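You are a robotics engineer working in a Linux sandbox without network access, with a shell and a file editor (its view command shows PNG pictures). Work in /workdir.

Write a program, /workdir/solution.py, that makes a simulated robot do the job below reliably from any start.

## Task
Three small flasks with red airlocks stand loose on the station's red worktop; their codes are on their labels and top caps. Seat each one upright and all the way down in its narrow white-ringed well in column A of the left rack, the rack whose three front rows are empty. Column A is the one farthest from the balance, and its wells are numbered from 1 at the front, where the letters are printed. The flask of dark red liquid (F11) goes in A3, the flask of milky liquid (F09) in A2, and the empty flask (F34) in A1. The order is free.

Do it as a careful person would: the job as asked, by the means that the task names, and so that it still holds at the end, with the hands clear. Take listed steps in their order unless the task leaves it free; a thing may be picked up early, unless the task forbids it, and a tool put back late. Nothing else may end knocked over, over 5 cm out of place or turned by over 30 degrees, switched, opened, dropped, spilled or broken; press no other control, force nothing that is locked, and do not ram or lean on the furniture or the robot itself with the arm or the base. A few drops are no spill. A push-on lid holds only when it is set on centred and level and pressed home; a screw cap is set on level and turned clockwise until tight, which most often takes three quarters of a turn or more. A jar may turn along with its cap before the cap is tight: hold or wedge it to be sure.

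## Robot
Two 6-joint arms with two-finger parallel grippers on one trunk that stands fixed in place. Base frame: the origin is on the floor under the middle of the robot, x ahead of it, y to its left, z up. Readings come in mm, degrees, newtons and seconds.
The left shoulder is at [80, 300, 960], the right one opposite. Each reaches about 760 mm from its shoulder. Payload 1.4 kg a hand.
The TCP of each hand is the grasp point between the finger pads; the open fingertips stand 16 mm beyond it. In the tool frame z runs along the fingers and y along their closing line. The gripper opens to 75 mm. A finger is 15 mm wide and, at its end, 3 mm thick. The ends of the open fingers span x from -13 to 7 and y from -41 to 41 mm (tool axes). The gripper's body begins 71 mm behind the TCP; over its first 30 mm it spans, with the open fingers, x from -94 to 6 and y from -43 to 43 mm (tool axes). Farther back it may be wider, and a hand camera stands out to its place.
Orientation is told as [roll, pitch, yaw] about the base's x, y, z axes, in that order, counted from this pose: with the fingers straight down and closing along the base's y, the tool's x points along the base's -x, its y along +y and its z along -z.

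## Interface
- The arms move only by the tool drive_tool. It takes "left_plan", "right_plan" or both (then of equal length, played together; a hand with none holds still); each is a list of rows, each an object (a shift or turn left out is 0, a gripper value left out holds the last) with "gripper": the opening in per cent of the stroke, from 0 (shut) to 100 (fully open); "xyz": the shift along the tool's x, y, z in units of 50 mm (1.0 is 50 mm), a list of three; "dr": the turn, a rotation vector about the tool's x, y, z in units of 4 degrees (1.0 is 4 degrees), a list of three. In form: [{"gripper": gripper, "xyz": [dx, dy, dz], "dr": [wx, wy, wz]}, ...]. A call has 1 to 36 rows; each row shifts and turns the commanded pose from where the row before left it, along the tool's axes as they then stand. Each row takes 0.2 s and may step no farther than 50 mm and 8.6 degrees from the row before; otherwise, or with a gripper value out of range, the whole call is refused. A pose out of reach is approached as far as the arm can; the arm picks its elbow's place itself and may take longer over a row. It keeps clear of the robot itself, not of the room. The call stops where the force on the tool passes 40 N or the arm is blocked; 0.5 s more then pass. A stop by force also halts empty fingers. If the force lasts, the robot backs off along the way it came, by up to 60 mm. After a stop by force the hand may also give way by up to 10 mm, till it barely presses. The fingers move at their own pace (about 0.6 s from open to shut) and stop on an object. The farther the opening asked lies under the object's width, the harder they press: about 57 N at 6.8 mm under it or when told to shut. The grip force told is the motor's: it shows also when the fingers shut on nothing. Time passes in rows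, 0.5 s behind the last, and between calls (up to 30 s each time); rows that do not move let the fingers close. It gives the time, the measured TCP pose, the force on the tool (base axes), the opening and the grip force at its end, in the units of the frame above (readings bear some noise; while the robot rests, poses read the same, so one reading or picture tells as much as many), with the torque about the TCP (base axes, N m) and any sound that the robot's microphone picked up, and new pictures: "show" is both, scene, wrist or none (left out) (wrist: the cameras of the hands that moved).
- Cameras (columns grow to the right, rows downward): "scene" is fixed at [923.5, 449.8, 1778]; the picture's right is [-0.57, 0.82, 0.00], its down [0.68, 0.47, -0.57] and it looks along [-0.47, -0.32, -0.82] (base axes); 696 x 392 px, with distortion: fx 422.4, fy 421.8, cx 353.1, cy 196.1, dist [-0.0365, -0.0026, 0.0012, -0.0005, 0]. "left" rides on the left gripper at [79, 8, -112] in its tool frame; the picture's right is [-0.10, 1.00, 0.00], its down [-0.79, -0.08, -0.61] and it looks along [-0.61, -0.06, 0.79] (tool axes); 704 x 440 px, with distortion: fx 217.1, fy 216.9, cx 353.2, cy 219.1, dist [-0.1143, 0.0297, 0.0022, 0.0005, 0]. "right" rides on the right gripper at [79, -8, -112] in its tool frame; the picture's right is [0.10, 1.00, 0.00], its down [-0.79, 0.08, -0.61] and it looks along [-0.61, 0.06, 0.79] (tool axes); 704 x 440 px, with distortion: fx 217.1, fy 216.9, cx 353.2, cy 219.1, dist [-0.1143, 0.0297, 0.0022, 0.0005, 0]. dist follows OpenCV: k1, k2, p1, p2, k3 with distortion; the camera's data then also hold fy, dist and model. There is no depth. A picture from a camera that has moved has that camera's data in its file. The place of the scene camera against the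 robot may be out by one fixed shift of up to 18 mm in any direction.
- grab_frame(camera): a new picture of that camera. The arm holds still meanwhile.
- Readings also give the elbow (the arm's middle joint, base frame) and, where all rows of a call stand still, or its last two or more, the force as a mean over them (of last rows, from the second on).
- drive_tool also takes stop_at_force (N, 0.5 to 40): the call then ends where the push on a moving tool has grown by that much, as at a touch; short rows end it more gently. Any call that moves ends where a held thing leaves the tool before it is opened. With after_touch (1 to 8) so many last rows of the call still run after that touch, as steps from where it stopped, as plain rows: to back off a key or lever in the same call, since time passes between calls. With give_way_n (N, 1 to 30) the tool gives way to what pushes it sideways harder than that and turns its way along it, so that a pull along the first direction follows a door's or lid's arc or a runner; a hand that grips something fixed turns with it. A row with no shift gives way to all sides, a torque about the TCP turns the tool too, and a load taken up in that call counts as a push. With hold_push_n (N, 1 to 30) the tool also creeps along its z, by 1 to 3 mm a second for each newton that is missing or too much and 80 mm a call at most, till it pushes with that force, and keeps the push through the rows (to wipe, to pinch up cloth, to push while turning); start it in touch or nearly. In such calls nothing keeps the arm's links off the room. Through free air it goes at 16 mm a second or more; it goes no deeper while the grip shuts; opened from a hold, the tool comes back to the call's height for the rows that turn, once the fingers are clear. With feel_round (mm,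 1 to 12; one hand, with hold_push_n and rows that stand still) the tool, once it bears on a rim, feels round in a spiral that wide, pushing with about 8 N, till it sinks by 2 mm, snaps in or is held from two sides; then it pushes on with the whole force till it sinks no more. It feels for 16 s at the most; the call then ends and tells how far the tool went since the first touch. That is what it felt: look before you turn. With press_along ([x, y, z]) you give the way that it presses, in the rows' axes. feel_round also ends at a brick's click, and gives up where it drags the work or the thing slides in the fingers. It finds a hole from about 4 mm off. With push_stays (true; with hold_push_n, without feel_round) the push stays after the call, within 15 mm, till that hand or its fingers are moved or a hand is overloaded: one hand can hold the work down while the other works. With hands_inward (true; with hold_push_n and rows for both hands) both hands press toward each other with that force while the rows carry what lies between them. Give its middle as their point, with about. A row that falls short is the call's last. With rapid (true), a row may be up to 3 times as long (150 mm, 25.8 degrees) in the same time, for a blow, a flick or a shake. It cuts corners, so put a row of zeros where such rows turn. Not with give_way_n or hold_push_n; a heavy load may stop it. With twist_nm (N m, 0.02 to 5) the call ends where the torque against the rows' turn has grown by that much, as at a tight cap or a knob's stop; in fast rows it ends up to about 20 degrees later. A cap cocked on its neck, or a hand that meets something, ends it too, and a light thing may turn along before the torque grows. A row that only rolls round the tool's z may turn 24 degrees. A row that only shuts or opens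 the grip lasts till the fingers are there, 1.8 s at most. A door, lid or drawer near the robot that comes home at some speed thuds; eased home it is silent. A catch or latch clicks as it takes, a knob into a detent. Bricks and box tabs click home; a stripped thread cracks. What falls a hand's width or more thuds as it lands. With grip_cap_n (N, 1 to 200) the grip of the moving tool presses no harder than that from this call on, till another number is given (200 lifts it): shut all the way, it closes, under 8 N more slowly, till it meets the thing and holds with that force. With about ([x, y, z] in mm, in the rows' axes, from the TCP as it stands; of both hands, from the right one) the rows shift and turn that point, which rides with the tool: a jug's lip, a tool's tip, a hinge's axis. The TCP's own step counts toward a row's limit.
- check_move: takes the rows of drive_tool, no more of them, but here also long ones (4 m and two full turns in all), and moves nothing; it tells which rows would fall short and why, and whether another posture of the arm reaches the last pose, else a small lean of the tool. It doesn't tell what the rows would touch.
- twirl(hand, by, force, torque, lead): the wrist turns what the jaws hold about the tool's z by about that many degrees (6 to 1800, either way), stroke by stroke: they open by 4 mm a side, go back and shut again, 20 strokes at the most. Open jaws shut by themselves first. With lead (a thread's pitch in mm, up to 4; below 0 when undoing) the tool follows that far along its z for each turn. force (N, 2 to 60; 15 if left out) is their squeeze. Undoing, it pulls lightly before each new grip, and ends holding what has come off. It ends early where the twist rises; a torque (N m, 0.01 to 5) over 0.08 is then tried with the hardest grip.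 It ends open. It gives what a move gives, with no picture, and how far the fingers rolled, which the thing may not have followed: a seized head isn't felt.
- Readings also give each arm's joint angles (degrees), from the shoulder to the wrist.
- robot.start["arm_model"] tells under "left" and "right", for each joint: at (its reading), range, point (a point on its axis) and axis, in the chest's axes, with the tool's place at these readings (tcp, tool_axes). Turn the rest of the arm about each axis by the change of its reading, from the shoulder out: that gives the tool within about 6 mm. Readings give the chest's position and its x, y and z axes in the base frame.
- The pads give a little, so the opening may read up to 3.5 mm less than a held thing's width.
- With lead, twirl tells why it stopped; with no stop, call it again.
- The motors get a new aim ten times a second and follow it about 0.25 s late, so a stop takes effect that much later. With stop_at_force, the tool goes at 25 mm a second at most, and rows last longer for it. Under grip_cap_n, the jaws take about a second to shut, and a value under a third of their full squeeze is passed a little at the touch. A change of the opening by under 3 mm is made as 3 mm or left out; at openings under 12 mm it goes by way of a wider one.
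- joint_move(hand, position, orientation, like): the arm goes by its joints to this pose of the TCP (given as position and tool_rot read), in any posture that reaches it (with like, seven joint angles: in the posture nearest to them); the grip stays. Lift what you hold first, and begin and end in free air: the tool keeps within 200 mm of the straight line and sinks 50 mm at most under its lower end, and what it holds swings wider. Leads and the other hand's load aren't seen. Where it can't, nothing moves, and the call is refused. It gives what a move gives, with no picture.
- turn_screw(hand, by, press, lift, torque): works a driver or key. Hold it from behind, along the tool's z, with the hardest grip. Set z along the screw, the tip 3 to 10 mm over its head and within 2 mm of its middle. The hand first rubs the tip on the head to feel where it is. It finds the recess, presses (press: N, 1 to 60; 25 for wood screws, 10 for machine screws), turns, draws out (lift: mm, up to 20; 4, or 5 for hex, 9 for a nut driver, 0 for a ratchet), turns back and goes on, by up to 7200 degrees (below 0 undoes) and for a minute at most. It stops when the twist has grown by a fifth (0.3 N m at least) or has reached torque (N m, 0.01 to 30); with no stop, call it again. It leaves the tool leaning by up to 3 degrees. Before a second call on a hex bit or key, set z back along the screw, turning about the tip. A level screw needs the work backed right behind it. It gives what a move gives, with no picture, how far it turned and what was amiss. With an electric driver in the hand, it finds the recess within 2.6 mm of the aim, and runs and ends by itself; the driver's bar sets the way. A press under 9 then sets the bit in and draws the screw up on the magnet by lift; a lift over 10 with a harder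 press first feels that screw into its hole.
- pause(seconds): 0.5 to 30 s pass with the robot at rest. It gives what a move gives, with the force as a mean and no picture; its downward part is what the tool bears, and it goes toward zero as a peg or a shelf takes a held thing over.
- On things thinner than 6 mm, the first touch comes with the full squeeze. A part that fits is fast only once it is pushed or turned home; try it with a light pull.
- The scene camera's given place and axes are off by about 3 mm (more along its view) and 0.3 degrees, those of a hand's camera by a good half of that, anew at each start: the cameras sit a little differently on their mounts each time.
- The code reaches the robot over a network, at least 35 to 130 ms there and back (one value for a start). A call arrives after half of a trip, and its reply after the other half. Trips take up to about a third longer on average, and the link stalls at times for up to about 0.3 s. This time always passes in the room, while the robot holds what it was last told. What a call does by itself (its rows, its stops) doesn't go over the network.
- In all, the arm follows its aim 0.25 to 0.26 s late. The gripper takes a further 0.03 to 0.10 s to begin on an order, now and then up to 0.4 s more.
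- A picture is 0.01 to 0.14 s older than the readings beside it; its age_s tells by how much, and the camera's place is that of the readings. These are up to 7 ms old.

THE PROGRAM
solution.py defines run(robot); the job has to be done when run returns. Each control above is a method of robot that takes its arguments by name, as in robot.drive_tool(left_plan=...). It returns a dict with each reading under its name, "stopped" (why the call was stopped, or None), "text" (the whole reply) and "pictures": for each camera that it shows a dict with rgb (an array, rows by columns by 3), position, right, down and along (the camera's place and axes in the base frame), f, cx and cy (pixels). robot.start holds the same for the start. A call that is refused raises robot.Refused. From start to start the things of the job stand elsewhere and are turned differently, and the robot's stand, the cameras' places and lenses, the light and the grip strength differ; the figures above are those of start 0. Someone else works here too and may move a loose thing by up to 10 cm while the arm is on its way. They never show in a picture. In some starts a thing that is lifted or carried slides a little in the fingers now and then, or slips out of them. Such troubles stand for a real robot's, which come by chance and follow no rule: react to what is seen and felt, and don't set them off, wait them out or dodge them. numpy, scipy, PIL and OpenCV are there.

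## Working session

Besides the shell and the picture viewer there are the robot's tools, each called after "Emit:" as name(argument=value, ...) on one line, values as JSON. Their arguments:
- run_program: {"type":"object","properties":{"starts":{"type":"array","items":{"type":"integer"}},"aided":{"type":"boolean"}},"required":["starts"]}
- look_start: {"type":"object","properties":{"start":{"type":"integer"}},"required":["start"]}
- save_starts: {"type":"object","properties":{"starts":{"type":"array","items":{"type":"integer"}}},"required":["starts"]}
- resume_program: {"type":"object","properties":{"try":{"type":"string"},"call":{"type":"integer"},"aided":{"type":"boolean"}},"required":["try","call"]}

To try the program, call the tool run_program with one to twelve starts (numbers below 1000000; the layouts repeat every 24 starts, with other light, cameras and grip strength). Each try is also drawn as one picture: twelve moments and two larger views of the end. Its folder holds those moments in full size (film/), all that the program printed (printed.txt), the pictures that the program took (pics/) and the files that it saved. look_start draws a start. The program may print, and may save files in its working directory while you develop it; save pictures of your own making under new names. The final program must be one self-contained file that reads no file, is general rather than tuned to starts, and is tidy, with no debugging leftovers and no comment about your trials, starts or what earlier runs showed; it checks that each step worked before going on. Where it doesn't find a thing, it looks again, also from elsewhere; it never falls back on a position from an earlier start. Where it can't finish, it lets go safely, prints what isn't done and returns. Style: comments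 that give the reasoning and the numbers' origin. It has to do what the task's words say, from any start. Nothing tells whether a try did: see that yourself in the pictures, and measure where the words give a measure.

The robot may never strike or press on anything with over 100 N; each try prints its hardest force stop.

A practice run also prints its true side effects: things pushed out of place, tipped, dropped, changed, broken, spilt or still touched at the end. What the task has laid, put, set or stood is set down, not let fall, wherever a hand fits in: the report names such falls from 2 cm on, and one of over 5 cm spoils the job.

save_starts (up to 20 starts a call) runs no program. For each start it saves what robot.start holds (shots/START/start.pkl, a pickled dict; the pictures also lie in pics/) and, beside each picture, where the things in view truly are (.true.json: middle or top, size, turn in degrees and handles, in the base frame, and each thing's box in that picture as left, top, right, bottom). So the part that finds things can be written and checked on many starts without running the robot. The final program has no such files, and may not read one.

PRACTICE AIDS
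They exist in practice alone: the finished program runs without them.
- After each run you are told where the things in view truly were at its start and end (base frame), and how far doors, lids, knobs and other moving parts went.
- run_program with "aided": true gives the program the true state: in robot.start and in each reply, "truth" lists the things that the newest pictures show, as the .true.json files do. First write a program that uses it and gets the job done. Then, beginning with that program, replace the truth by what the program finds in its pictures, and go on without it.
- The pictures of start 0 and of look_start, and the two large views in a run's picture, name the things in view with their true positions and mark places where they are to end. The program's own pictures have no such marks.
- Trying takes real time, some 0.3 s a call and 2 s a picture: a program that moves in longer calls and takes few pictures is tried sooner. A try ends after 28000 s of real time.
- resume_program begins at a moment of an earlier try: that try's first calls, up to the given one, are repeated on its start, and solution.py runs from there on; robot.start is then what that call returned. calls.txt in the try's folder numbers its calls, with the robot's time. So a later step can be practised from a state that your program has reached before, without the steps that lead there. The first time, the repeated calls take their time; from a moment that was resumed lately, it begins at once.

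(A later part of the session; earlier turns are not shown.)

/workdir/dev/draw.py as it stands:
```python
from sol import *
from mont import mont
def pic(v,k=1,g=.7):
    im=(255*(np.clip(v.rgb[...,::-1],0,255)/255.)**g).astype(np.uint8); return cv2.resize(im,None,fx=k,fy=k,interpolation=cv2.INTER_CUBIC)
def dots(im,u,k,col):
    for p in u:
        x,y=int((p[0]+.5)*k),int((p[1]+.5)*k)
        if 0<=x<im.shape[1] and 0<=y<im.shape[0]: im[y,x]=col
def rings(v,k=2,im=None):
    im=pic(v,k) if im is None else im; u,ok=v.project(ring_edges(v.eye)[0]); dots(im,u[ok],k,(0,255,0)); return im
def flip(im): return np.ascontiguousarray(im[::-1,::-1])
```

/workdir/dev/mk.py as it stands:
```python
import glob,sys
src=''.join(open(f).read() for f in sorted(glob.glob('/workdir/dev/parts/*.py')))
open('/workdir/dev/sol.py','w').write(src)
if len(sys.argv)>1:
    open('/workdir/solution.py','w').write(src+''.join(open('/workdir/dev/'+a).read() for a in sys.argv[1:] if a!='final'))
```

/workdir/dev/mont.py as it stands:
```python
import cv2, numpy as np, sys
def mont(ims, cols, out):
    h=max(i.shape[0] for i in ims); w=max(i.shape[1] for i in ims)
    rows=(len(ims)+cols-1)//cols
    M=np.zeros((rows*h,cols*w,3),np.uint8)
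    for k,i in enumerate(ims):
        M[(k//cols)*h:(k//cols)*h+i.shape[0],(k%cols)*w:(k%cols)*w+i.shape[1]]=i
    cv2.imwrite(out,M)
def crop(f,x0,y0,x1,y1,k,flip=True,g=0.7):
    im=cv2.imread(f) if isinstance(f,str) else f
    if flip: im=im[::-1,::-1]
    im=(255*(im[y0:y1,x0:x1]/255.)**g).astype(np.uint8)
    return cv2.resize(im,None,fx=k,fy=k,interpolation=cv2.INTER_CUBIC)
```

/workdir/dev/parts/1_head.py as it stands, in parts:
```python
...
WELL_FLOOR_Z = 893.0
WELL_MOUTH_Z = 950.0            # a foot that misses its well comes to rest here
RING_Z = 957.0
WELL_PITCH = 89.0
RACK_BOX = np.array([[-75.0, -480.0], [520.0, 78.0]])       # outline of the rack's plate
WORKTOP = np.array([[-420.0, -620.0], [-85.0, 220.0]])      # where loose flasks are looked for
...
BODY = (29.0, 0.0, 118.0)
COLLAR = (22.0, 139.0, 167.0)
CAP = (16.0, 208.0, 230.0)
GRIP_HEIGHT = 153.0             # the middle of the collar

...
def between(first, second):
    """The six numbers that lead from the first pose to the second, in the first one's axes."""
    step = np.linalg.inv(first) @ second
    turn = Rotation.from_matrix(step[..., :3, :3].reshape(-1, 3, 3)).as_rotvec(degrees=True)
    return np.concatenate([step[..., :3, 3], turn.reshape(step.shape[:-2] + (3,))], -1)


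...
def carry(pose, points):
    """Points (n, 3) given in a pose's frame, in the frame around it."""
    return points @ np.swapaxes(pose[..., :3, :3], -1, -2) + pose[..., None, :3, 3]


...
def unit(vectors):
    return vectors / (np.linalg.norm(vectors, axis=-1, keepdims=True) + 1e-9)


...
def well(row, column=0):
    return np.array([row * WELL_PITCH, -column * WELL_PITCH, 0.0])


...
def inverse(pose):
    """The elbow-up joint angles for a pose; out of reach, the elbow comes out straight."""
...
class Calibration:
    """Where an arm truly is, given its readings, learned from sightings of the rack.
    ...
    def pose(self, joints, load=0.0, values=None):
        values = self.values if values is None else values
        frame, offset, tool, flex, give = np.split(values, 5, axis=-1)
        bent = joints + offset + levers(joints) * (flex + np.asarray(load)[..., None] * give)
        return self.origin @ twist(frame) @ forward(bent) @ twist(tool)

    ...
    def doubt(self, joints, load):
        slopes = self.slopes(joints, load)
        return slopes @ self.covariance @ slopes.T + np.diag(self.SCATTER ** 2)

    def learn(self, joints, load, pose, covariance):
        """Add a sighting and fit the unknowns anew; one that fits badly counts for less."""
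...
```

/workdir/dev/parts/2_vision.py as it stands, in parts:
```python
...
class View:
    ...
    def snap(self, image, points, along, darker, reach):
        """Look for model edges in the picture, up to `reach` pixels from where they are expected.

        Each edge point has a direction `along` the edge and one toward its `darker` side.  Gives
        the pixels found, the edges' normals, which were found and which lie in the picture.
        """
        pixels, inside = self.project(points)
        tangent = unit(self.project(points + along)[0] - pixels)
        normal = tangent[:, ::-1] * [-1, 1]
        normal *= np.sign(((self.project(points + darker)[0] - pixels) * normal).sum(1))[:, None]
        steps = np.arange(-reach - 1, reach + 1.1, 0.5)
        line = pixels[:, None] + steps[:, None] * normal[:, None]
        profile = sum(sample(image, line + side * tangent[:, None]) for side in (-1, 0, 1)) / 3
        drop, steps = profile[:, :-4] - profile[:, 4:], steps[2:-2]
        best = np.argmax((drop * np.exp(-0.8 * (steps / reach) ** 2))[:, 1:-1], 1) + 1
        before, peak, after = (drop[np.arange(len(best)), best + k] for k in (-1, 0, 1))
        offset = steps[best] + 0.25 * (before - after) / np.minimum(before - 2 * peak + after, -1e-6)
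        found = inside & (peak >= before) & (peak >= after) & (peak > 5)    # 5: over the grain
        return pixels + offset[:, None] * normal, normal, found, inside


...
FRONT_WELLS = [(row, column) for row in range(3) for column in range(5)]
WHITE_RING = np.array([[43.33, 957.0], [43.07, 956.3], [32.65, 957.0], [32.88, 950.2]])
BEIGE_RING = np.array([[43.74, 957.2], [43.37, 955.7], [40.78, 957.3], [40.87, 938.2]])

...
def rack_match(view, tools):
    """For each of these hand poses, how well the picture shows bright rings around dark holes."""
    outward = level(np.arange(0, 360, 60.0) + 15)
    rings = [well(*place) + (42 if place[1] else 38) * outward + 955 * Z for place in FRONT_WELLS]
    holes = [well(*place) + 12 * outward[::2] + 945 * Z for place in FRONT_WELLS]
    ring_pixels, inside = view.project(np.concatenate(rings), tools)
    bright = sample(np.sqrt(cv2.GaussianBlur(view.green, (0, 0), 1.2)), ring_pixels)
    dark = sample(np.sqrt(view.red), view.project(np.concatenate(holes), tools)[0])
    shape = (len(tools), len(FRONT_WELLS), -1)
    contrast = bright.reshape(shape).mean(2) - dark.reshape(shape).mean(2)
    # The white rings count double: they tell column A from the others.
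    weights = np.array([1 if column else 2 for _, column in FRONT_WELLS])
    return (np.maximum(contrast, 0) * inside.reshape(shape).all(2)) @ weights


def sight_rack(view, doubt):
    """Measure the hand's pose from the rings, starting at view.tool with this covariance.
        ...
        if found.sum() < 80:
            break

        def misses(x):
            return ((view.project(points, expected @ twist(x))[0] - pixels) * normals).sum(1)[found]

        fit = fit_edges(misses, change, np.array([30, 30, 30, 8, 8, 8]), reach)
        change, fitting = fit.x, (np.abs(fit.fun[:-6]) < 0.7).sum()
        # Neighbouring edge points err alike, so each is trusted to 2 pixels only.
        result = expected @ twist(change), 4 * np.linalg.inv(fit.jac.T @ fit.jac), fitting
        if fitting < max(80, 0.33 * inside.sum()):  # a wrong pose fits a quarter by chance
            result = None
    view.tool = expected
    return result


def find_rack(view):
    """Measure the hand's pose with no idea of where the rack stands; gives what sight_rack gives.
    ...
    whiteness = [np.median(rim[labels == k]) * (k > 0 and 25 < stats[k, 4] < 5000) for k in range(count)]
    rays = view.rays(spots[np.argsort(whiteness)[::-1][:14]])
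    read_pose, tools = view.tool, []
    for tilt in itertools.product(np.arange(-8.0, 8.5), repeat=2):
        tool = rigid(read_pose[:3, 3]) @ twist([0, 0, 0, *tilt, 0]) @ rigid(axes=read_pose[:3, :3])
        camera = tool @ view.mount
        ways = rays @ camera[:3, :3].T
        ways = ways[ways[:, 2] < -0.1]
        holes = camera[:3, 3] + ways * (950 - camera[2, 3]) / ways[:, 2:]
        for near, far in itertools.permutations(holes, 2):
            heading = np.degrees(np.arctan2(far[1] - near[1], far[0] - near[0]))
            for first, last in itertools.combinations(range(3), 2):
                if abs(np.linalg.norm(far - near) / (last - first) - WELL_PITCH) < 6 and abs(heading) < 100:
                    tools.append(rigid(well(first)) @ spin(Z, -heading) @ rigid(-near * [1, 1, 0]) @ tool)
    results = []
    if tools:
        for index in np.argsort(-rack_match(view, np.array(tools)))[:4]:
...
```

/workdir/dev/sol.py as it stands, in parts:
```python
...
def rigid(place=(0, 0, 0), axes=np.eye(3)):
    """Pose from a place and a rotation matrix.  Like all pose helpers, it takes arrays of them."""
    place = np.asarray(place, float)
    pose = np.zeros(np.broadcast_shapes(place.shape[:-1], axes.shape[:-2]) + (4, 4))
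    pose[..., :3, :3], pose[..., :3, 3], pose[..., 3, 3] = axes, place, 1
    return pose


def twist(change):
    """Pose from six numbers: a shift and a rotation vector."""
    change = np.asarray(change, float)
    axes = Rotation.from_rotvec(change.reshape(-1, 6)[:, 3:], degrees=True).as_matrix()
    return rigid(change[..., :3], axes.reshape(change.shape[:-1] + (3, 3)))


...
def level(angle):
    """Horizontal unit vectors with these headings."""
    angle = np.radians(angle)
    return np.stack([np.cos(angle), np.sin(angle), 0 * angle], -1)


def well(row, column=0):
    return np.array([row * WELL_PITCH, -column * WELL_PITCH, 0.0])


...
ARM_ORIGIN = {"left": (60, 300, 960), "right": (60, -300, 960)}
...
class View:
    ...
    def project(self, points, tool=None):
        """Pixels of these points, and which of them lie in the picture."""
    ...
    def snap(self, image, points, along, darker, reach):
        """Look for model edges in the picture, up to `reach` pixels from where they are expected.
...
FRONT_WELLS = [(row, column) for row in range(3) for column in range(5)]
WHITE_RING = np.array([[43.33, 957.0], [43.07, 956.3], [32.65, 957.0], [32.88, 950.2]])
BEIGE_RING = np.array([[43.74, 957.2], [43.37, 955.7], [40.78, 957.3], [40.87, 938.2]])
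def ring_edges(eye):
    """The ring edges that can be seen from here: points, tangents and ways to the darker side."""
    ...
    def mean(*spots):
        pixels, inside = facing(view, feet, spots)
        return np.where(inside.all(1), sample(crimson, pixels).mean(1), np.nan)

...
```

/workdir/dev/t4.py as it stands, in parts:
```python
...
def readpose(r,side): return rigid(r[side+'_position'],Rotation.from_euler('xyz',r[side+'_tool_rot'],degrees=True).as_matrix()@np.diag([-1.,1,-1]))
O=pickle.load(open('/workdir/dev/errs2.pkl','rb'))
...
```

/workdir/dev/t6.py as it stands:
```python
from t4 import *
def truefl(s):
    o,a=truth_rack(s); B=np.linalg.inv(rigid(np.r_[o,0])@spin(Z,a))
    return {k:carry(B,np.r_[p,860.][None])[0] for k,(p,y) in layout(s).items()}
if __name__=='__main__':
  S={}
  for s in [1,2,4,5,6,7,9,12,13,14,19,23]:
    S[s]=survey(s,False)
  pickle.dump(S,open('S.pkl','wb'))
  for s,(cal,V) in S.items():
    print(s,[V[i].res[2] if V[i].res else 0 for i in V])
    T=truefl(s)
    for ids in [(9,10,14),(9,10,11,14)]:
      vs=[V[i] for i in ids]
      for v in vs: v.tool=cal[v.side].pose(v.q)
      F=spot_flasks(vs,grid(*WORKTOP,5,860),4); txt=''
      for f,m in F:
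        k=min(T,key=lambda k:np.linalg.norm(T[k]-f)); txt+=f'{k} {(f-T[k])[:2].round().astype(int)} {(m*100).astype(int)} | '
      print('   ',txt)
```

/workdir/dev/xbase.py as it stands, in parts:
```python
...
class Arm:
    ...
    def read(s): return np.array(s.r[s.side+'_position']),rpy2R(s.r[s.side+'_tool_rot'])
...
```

```bash
cd /workdir/dev; cat >> parts/3_flasks.py <<'E'

def drum_edges(eye, radius, bottom, top):
    """Outline of an upright drum on the z axis, seen from `eye`; given as ring_edges gives it."""
    bearing = np.degrees(np.arctan2(eye[1], eye[0]))
    graze = np.degrees(np.arccos(radius / np.hypot(*eye[:2])))
    edges = [[radius * side + height * Z, Z, -side]
             for side in level(bearing + np.array([-graze, graze]))
             for height in np.linspace(bottom + 4, top - 4, 8)]
    for height, inward in ((bottom, Z), (top, -Z)):
        near = (eye[2] - height) * inward[2] > 0    # an end that faces away shows its near rim
        edges += [[radius * side + height * Z, np.cross(Z, side), inward]
                  for side in level(bearing + (0 if near else 180) + np.linspace(-55, 55, 12))]
    return np.swapaxes(edges, 0, 1)

E
python mk.py; cat > ba2.py <<'E'
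from t6 import *
import sol
from scipy.sparse import lil_matrix
np.set_printoptions(precision=2,suppress=True,linewidth=170)
S=pickle.load(open('S.pkl','rb'))
views=[(s,v) for s,(cal,V) in S.items() for i,v in V.items() if v.res and v.res[2]>180]
# globals: white 8, beige 8, pitch 2, ring bias, collar r, half height, cap r, cap bottom, cap top, dF11,dF09, flask bias
G=np.r_[(WHITE_RING-[0,5]).ravel(),(BEIGE_RING-[0,5]).ravel(),89,89,0, 22,14,16,205,227,1,6,0]
for s,v in views: v.tool=rigid([0,0,-5])@v.res[0]
def ring_ids(eye):
    out=[]; P,A,D=ring_edges(eye); C=np.array([well(*p) for p in FRONT_WELLS])
    rad=np.cross(A,Z); 
    for p,r,d in zip(P,rad,D):
        best=None
        for k,c in enumerate(C):
            if abs(np.cross((p-c)[:2],r[:2]))<1e-6 and 0<(p-c)[:2]@r[:2]<45: best=k
        ring=sol.BEIGE_RING if FRONT_WELLS[best][1] else sol.WHITE_RING
        m=np.argmin(np.abs(ring-[np.linalg.norm((p-C[best])[:2]),p[2]]).sum(1)); out.append((*FRONT_WELLS[best],m+4*(FRONT_WELLS[best][1]>0)))
    return P,A,D,np.array(out),rad
def ringpts(G,ids,rad):
    g=G[:16].reshape(8,2)[ids[:,2]]; return np.c_[ids[:,0]*G[16],-ids[:,1]*G[17],g[:,1]]+rad*g[:,:1]
def flaskpts(G,eye,T):
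    E=[]
    for k,f in T.items():
        dz={'F34':0,'F11':G[24],'F09':G[25]}[k]
        for part in [(G[19],153-G[20],153+G[20]),(G[21],G[22]+dz,G[23]+dz)]:
            e=drum_edges(eye-f,*part); e[0]+=f; E.append(e)
    return np.concatenate(E,1)
for it,reach in enumerate([4,3,2,2]):
    sol.WHITE_RING[:]=G[:8].reshape(4,2); sol.BEIGE_RING[:]=G[8:16].reshape(4,2)
    obs=[]
    for s,v in views:
        P,A,D,ids,rad=ring_ids(v.eye); u,n,ok,_=v.snap(v.green,ringpts(G,ids,rad),A,D,min(reach,2)); T=truefl(s)
        e=flaskpts(G,v.eye,T); u2,n2,ok2,_=v.snap(v.green-.2*v.red,*e,reach)
        obs.append((v,v.tool.copy(),v.eye.copy(),ids[ok],rad[ok],u[ok],n[ok],T,ok2,u2[ok2],n2[ok2]))
    def res(o,G,x):
        v,T0,eye,ids,rad,u,n,T,ok2,u2,n2=o; t=T0@twist(x)
        return np.r_[((v.project(ringpts(G,ids,rad),t)[0]-u)*n).sum(1)+G[18],((v.project(flaskpts(G,eye,T)[0][ok2],t)[0]-u2)*n2).sum(1)+G[26]]
    xs=np.zeros((len(obs),6))
    for gn in range(3):
        H=np.eye(27)*.05; b=np.zeros(27); back=[]; allr=[]
        for o,x in zip(obs,xs):
            r=res(o,G,x); Jg=np.array([(res(o,G+.01*e,x)-r)/.01 for e in np.eye(27)]).T; Jx=np.array([(res(o,G,x+.01*e)-r)/.01 for e in np.eye(6)]).T
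            w=1/(1+(r/max(.4,reach/5))**2); Hx=np.linalg.inv(Jx.T*w@Jx+np.eye(6)*1e-3); B=Jx.T*w@Jg; bx=Jx.T*w@r
            H+=Jg.T*w@Jg-B.T@Hx@B; b+=Jg.T*w@r-B.T@Hx@bx; back.append((Hx,B,bx)); allr.append(r)
        dG=-np.linalg.solve(H,b); G=G+dG
        for x,(Hx,B,bx) in zip(xs,back): x-=Hx@(bx+B@dG)
    for o,x in zip(obs,xs): o[0].tool=o[1]@twist(x)
    print('white',G[:8],'\nbeige',G[8:16],'\npitch,bias',G[16:19],'flask',G[19:],'med',np.median(np.abs(np.concatenate(allr))),flush=True)
pickle.dump((G,S),open('ba2.pkl','wb'))
E
time python ba2.py 2>&1 | grep -v -i deprec | grep -v np.cross
```

```text
/workdir/dev/sol.py:448: RuntimeWarning: invalid value encountered in arccos
  graze = np.degrees(np.arccos(radius / np.hypot(*eye[:2])))
white [ 43.6  949.53  43.56 949.14  32.87 950.02  33.01 942.73] 
beige [ 43.52 950.06  43.3  947.98  41.52 950.56  40.4  931.19] 
pitch,bias [88.99 89.34  0.29] flask [ 22.19  12.53  16.14 205.93 226.77   0.46   5.77   0.4 ] med 0.18875783527722642
white [ 43.6  949.33  43.69 948.9   32.88 949.8   32.6  942.65] 
beige [ 43.5  949.85  43.21 947.74  41.57 950.38  40.44 931.02] 
pitch,bias [88.98 89.37  0.32] flask [ 22.31  12.29  16.19 206.01 227.26   0.63   5.92   0.4 ] med 0.194999660949372
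white [ 43.61 949.36  43.72 948.86  32.8  949.77  32.18 942.82] 
beige [ 43.53 949.85  43.21 947.74  41.57 950.39  40.46 930.96] 
pitch,bias [88.97 89.36  0.32] flask [ 22.27  12.14  16.14 206.06 227.5    0.86   6.     0.32] med 0.18982769610570627
white [ 43.61 949.46  43.73 948.98  32.91 949.93  31.94 943.06] 
beige [ 43.53 949.93  43.21 947.83  41.57 950.49  40.47 931.06] 
pitch,bias [88.97 89.36  0.32] flask [ 22.23  12.02  16.11 206.19 227.73   0.89   6.01   0.28] med 0.19321055956732874
real	2m50.917s
user	2m49.131s
sys	0m1.871s
```

```bash
cd /workdir/dev; python - <<'E'
import re
p='parts/1_head.py'; s=open(p).read()
s=s.replace('''WELL_MOUTH_Z = 950.0            # a foot that misses its well comes to rest here
RING_Z = 957.0
WELL_PITCH = 89.0
''','''PLATE_Z = 949.5                 # the rack's top; a foot that misses its well comes to rest here
ROW_PITCH, COLUMN_PITCH = 89.0, 89.35
''')
s=s.replace('''COLLAR = (22.0, 139.0, 167.0)
CAP = (16.0, 208.0, 230.0)
GRIP_HEIGHT = 153.0 ''','''COLLAR = (22.2, 140.4, 164.4)
CAP = (16.1, 208.0, 229.5)
GRIP_HEIGHT = 152.5 ''')
s=s.replace("[row * WELL_PITCH, -column * WELL_PITCH, 0.0]","[row * ROW_PITCH, -column * COLUMN_PITCH, 0.0]")
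open(p,'w').write(s)
p='parts/2_vision.py'; s=open(p).read()
s=s.replace("[[43.33, 957.0], [43.07, 956.3], [32.65, 957.0], [32.88, 950.2]]","[[43.6, 948.8], [43.7, 948.3], [32.9, 949.2], [31.9, 942.4]]")
s=s.replace("[[43.74, 957.2], [43.37, 955.7], [40.78, 957.3], [40.87, 938.2]]","[[43.5, 949.2], [43.2, 947.1], [41.6, 949.8], [40.5, 930.4]]")
s=s.replace("* outward + 955 * Z","* outward + (PLATE_Z - 2) * Z").replace("outward[::2] + 945 * Z","outward[::2] + (PLATE_Z - 12) * Z").replace("(950 - camera[2, 3])","(PLATE_Z - 7 - camera[2, 3])").replace("WELL_PITCH","ROW_PITCH")
s=s.replace("""        found = inside & (peak""","""        offset -= 0.3                               # the bright side bleeds over an edge by this much
        found = inside & (peak""")
s=s.replace('''            return ((view.project(points, expected @ twist(x))[0] - pixels) * normals).sum(1)[found]
''','''            return ((view.project(points, expected @ twist(x))[0] - pixels) * normals).sum(1)[found]
''')
s=s.replace("so each is trusted to 2 pixels only","so each is trusted to a pixel only").replace("4 * np.linalg.inv(fit.jac.T @ fit.jac)","np.linalg.inv(fit.jac.T @ fit.jac)")
open(p,'w').write(s)
E
python mk.py; python t6.py | grep -v int64 | awk 'NR%2==0' ; cat > t7.py <<'E'
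from t6 import *
np.set_printoptions(precision=2,suppress=True,linewidth=170)
S=pickle.load(open('S.pkl','rb')); R={}
for s,(cal,V) in S.items():
    c0=cal['left']; print(s,c0.values[2:24].round(1))
    for i in [9,10,11,14,15,16]:
        c=Calibration(c0.origin)
        for j,v in V.items():
            if j!=i and v.side=='left' and v.res: c.learn(v.q,0.,v.res[0],v.res[1])
        v=V[i]
        if not v.res: continue
        P=c.pose(v.q); foot=np.linalg.inv(P)@rigid(P[:3,3]-153*Z)
        R.setdefault(i,[]).append(np.r_[(v.res[0]@foot)[:3,3]-(P@foot)[:3,3],between(P,v.res[0]),np.sqrt(np.diag(v.res[1]))])
for i,r in R.items(): r=np.array(r); print(i,'mean',r.mean(0)[:9],'sd',r.std(0)[:9],'claimed',r.mean(0)[9:])
E
python t7.py
```

```text
    F11 [2 1] [44 50 56  0] | F34 [-2 -3] [41 47  0  0] | F09 [2 0] [ 4 41  0  0] | F34 [ 58 -28] [ 0 26  0  0] | 
    F09 [-4 -3] [55 54 58  0] | F11 [2 0] [49 48 50  0] | F34 [ 5 -3] [48 30  0  0] | F34 [155  77] [24  0  0  0] | 
    F09 [ 2 -2] [54 54 56  0] | F11 [-3 -1] [45 48 47  0] | F09 [137  78] [13 19  0  0] | F34 [158 -33] [ 0 23  0  0] | 
    F11 [0 5] [63 51 57  0] | F09 [-2 -2] [52 42 47  0] | F34 [ 1 -1] [ 0 35  0  0] | F34 [156  94] [27  0  0  0] | 
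    F11 [-2 -1] [60 47 57  0] | F09 [-2 -1] [55 47  0  0] | F34 [-5 -5] [49  0  0  0] | F09 [-12 -91] [ 0  1 22  0] | 
    F11 [3 1] [56 41 55  0] | F09 [ 4 -7] [43 49 54  0] | F34 [-3 -1] [51 44  0  0] | F34 [87 69] [ 0 27  0  0] | 
    F11 [0 2] [54 52 49 56] | F09 [ 1 -1] [55 50 59  0] | F34 [ 2 -1] [45 45  0  0] | F11 [ 20 152] [ 0  0 18  0] | 
    F11 [2 3] [61 24 57 60] | F09 [3 0] [62 56  0  0] | F34 [0 1] [51 54  0  0] | F34 [-10 251] [34  0  0  0] | 
    F11 [1 3] [53 46 53 61] | F09 [ 0 -3] [60 54 54  0] | F34 [0 2] [55 50  0  0] | F34 [ 40 217] [30  0  0  0] | 
    F09 [ 3 -6] [56 59 47  0] | F11 [ 2 -2] [51 50 59  0] | F34 [-2  2] [51 51  0  0] | F34 [ 38 162] [26  0  0  0] | 
    F11 [-2  1] [57 56 55  0] | F09 [-2 -2] [52 47  0  0] | F34 [2 3] [49 50  0  0] | F34 [ 47 123] [30  0  0  0] | 
    F11 [-2  0] [56 57 59  0] | F34 [-4 -3] [59 54  0  0] | F09 [ 5 -4] [45 51  0  0] | F11 [-67 115] [16 20  0  0] | 
1 [ 1.5  0.2 -1.3 -0.2 -0.1  0.6  0.  -0.8 -0.3  0.  -0.2  1.2 -1.2 -0.  -0.5 -0.1  0.   1.   0.4 -0.   1.8 -0. ]
2 [-3.4 -0.  -0.4  1.   0.3 -1.   1.   4.3  2.  -0.3  1.9 -1.1 -3.8  0.4 -0.3 -0.2  0.   1.4 -0.2  1.3  1.5 -0. ]
4 [-0.   0.  -0.6 -2.9 -0.7 -0.3  0.2 -1.8 -1.1 -1.9 -1.9 -0.   0.2  0.2 -0.2 -1.9 -0.   1.2  0.6 -0.3  1.5 -0. ]
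5 [ 1.9  0.2 -0.8  0.1  0.   0.2  0.4  0.3  2.8 -1.2 -2.9  1.1  1.9  0.4 -0.3 -1.4  0.   1.   0.3  0.   1.4 -0. ]
6 [-0.3 -0.2 -0.4 -1.3 -0.3  0.1 -0.9 -3.4 -3.8  0.8 -2.2  2.9 -0.4  0.1 -0.4  0.4  0.   1.1  1.   0.2  1.2  0. ]
7 [-1.2  0.1 -0.9 -1.4 -0.4 -0.   0.2  0.3  0.9 -1.5  0.1  1.3  0.   0.1 -0.3 -1.6  0.   1.   0.2  0.3  1.4 -0. ]
9 [ 0.1  0.  -0.5 -2.1 -0.5 -0.1 -0.2 -2.2 -0.8 -1.3 -2.3  1.2 -0.3  0.2 -0.3 -1.5 -0.   1.   0.3 -0.2  1.1  0. ]
12 [-0.5  0.1 -0.8 -0.  -0.  -0.1  0.2 -0.1  0.  -0.1  1.1  0.2  0.5  0.2 -0.4 -0.2  0.   1.   0.5  0.   1.8  0. ]
13 [ 0.2  0.2 -0.8 -2.1 -0.5 -0.1  0.5  1.2  0.2 -1.9  2.6 -0.9 -2.4  0.  -0.3 -1.8 -0.   1.3  0.   0.2  2.1 -0. ]
14 [-0.4  0.1 -0.8 -1.7 -0.4 -0.   0.   0.6 -0.4 -1.2  1.3  0.6 -1.   0.1 -0.5 -1.2  0.   1.1  0.4  0.   1.3 -0. ]
19 [ 0.7  0.2 -1.2  1.3  0.3  0.5  0.2 -0.1  0.5  0.9 -1.8  0.8  2.2  0.2 -0.6  0.8 -0.   0.9  0.2  0.2  1.3 -0. ]
23 [ 2.3  0.3 -0.2 -0.5 -0.1  0.4 -1.5 -5.2 -1.1 -0.7 -0.4 -2.7 -1.1  1.4 -0.4 -0.4 -0.   0.1  1.6 -1.1  1.6 -0. ]
9 mean [-1.06 -0.24  0.52  0.   -0.63 -0.67  0.05  0.05 -0.11] sd [0.8  0.42 0.91 0.76 0.7  0.66 0.09 0.09 0.08] claimed [1.11 1.73 2.06 0.22 0.17 0.13]
10 mean [ 1.81  0.21 -0.95  0.66  1.52  0.68 -0.05 -0.1   0.06] sd [0.68 0.61 0.43 0.66 0.72 0.39 0.04 0.05 0.08] claimed [1.29 1.65 1.57 0.18 0.13 0.14]
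11 mean [-0.77  0.05 -0.77  0.86 -1.14  0.17  0.09 -0.02  0.26] sd [1.17 0.71 0.93 0.84 1.24 0.78 0.08 0.12 0.09] claimed [1.51 1.83 2.23 0.25 0.19 0.14]
14 mean [ 0.17  1.57  0.23  0.35  0.93 -1.11 -0.27 -0.03 -0.12] sd [0.46 0.53 0.42 0.39 0.56 0.57 0.05 0.08 0.04] claimed [0.52 0.88 0.91 0.18 0.1  0.07]
15 mean [ 0.04 -0.32  0.35 -0.52  0.03  0.05  0.05  0.06 -0.05] sd [0.61 0.24 0.27 0.2  0.54 0.45 0.05 0.06 0.08] claimed [0.47 0.69 0.68 0.14 0.1  0.07]
16 mean [ 0.95 -0.42 -1.08  0.64  0.65  0.94 -0.06 -0.09  0.02] sd [0.56 0.39 0.66 0.59 0.36 0.62 0.03 0.05 0.09] claimed [0.99 1.54 1.41 0.19 0.12 0.11]
```

```bash
cd /workdir/dev; cat > parts/4_plan.py <<'E'

# ------------------------------------------------------------------------------------- planning

def chain(first, last, count):
    return np.linspace(first, last, count, dtype=float)


def hand_balls(opening):
    """The hand as balls (x, y, z, radius) in the tool's frame, with the fingers this far apart."""
    half = opening / 2
    fingers = [chain((-3, side * (half - 3), 8, 8), (x, side * (half + 9), -58, 13), 5)
               for side in (-1, 1) for x in (-12, -62)]
    rail = [chain((x, -22, -84, 22), (x, 22, -84, 22), 3) for x in (-16, -72)]
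    motor = chain((-44, 0, -110, 34), (-44, 0, -240, 42), 5)
    camera = [chain((-10, 0, -152, 10), (65, 0, -132, 10), 5), [(87, 0, -122, 24)]]
    return np.concatenate([*fingers, *rail, motor, *camera])

E
python mk.py; cat > t8.py <<'E'
from t6 import *
from draw import *
S=pickle.load(open('S.pkl','rb')); ims=[]
for s,i,o in [(13,5,'left'),(13,6,'left'),(13,11,'right'),(23,10,'right')]:
    cal,V=S[s]; v=V[i]; L=pickle.load(open(f'/workdir/runs/009_start{s}/log.pkl','rb')); T=readpose(L[i]['r'],o); q=inverse(rigid(-np.array(ARM_ORIGIN[o]))@T)
    v.tool=cal[v.side].pose(v.q); B=hand_balls(75); P=carry(cal[o].pose(q),B[:,:3]); k=4; im=pic(v,k,.5); im0=im.copy()
    for p,r in zip(P,B[:,3]):
        d=unit(p-v.eye); a=unit(np.cross(d,Z)); b=np.cross(d,a); t=np.linspace(0,6.28,60)[:,None]
        dots(im,v.project(p+r*(a*np.cos(t)+b*np.sin(t)))[0],k,(0,255,0))
    c=(v.project(P)[0].mean(0)*k).astype(int); ims.append(flip(im[max(0,c[1]-300):c[1]+300,max(0,c[0]-330):c[0]+330]))
mont(ims,2,'a.png')
E
python t8.py
```

```text
(no output)
```

View /workdir/dev/a.png

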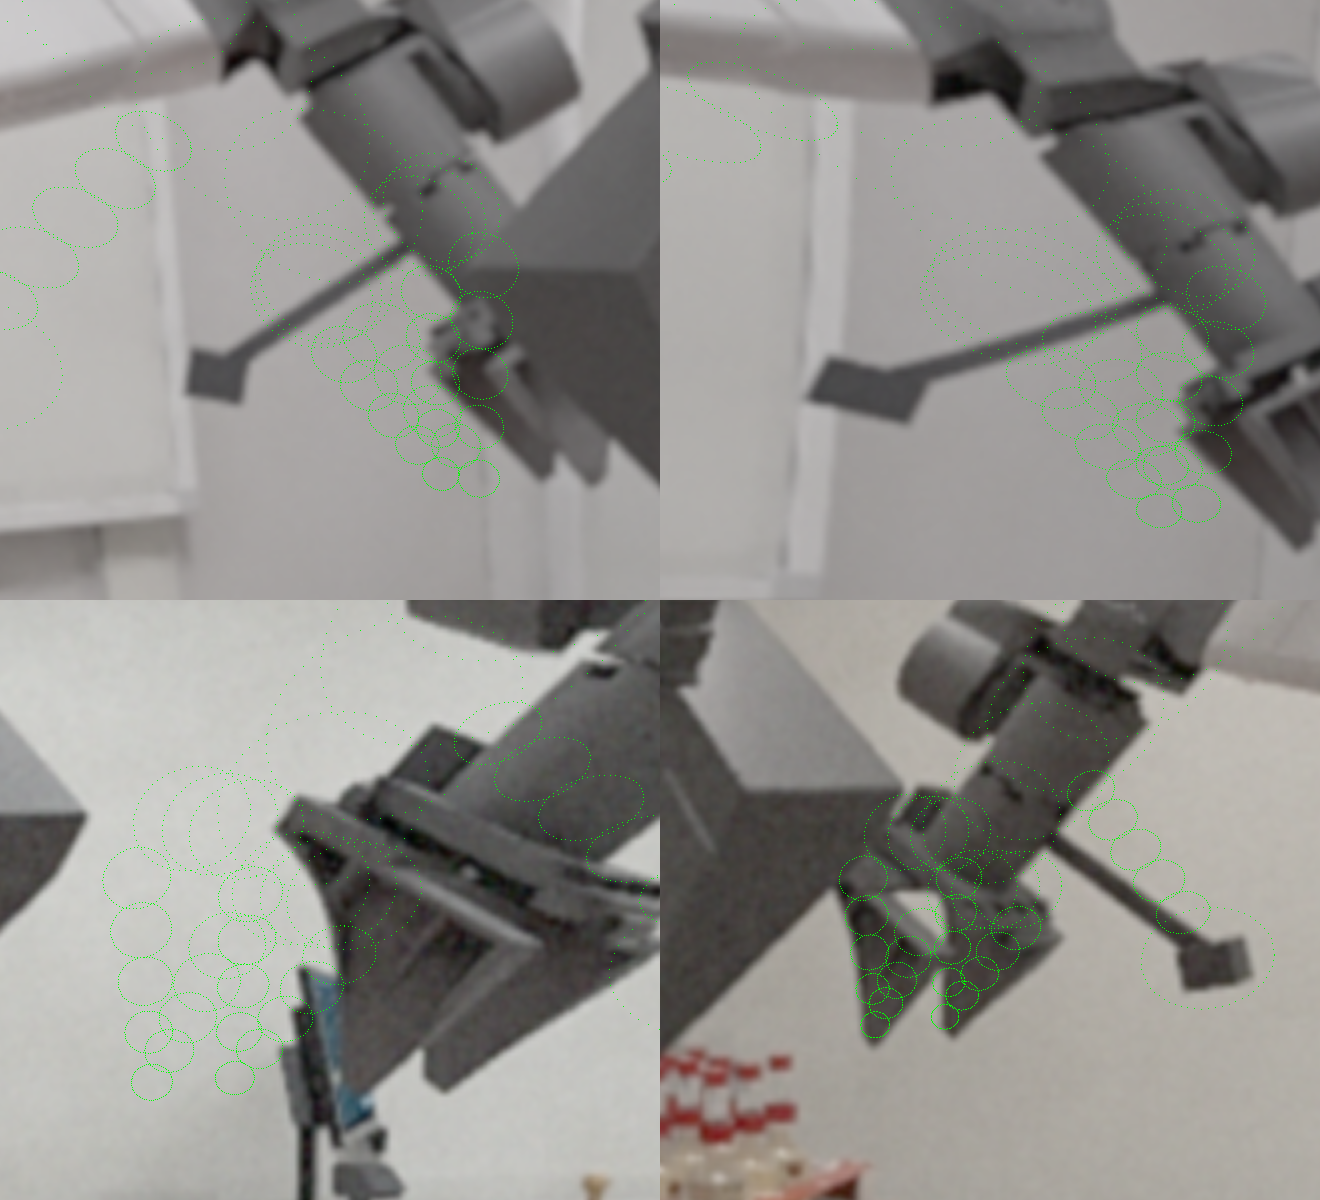

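```bash
cd /workdir/dev; cat > t9.py <<'E'
from t6 import *
S=pickle.load(open('S.pkl','rb'))
for s,(cal,V) in S.items():
  txt=''
  for i in [5,6,7]:
    v=V[i]; o=O[s,i]; cam=rigid(o['C']-7*Z,o['R']); L=pickle.load(open(f'/workdir/runs/009_start{s}/log.pkl','rb'))
    d=lambda res: (np.linalg.norm((res[0]@v.mount)[:3,3]-cam[:3,3]).round().astype(int).item(),int(res[2])) if res else None
    v.tool=readpose(L[i]['r'],'right'); f=find_rack(v)
    c=Calibration(cal['left'].origin@twist(cal['left'].values[:6])@rigid([0,-600,0])); v.tool=c.pose(v.q); g=sight_rack(v,c.doubt(v.q,0.))
    txt+=f'  | was {d(v.res)} find {d(f)} prior {d(g)}'
  print(s,txt)
E
python t9.py
```

```text
1   | was (77, 248) find None prior None  | was None find None prior None  | was (89, 246) find (3, 395) prior (3, 391)
2   | was (8, 374) find None prior None  | was (11, 275) find None prior None  | was (2, 359) find (2, 367) prior (2, 358)
4   | was None find None prior (12, 330)  | was None find None prior None  | was None find None prior (4, 310)
5   | was None find None prior None  | was None find None prior None  | was None find None prior None
6   | was (8, 340) find None prior (82, 283)  | was (9, 220) find None prior None  | was (3, 371) find (3, 378) prior (6, 284)
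7   | was None find None prior None  | was None find None prior None  | was (4, 374) find None prior (3, 371)
9   | was None find None prior None  | was None find None prior None  | was (90, 272) find (3, 372) prior (89, 282)
12   | was None find None prior None  | was None find None prior None  | was (2, 359) find None prior (2, 361)
13   | was (81, 256) find None prior (8, 344)  | was None find None prior None  | was (86, 259) find None prior (88, 309)
14   | was None find None prior None  | was None find None prior None  | was None find (3, 324) prior None
19   | was None find None prior None  | was None find None prior None  | was (89, 333) find None prior (89, 325)
23   | was (5, 407) find None prior (5, 403)  | was (4, 339) find None prior (5, 335)  | was (2, 455) find (2, 465) prior (2, 459)
```

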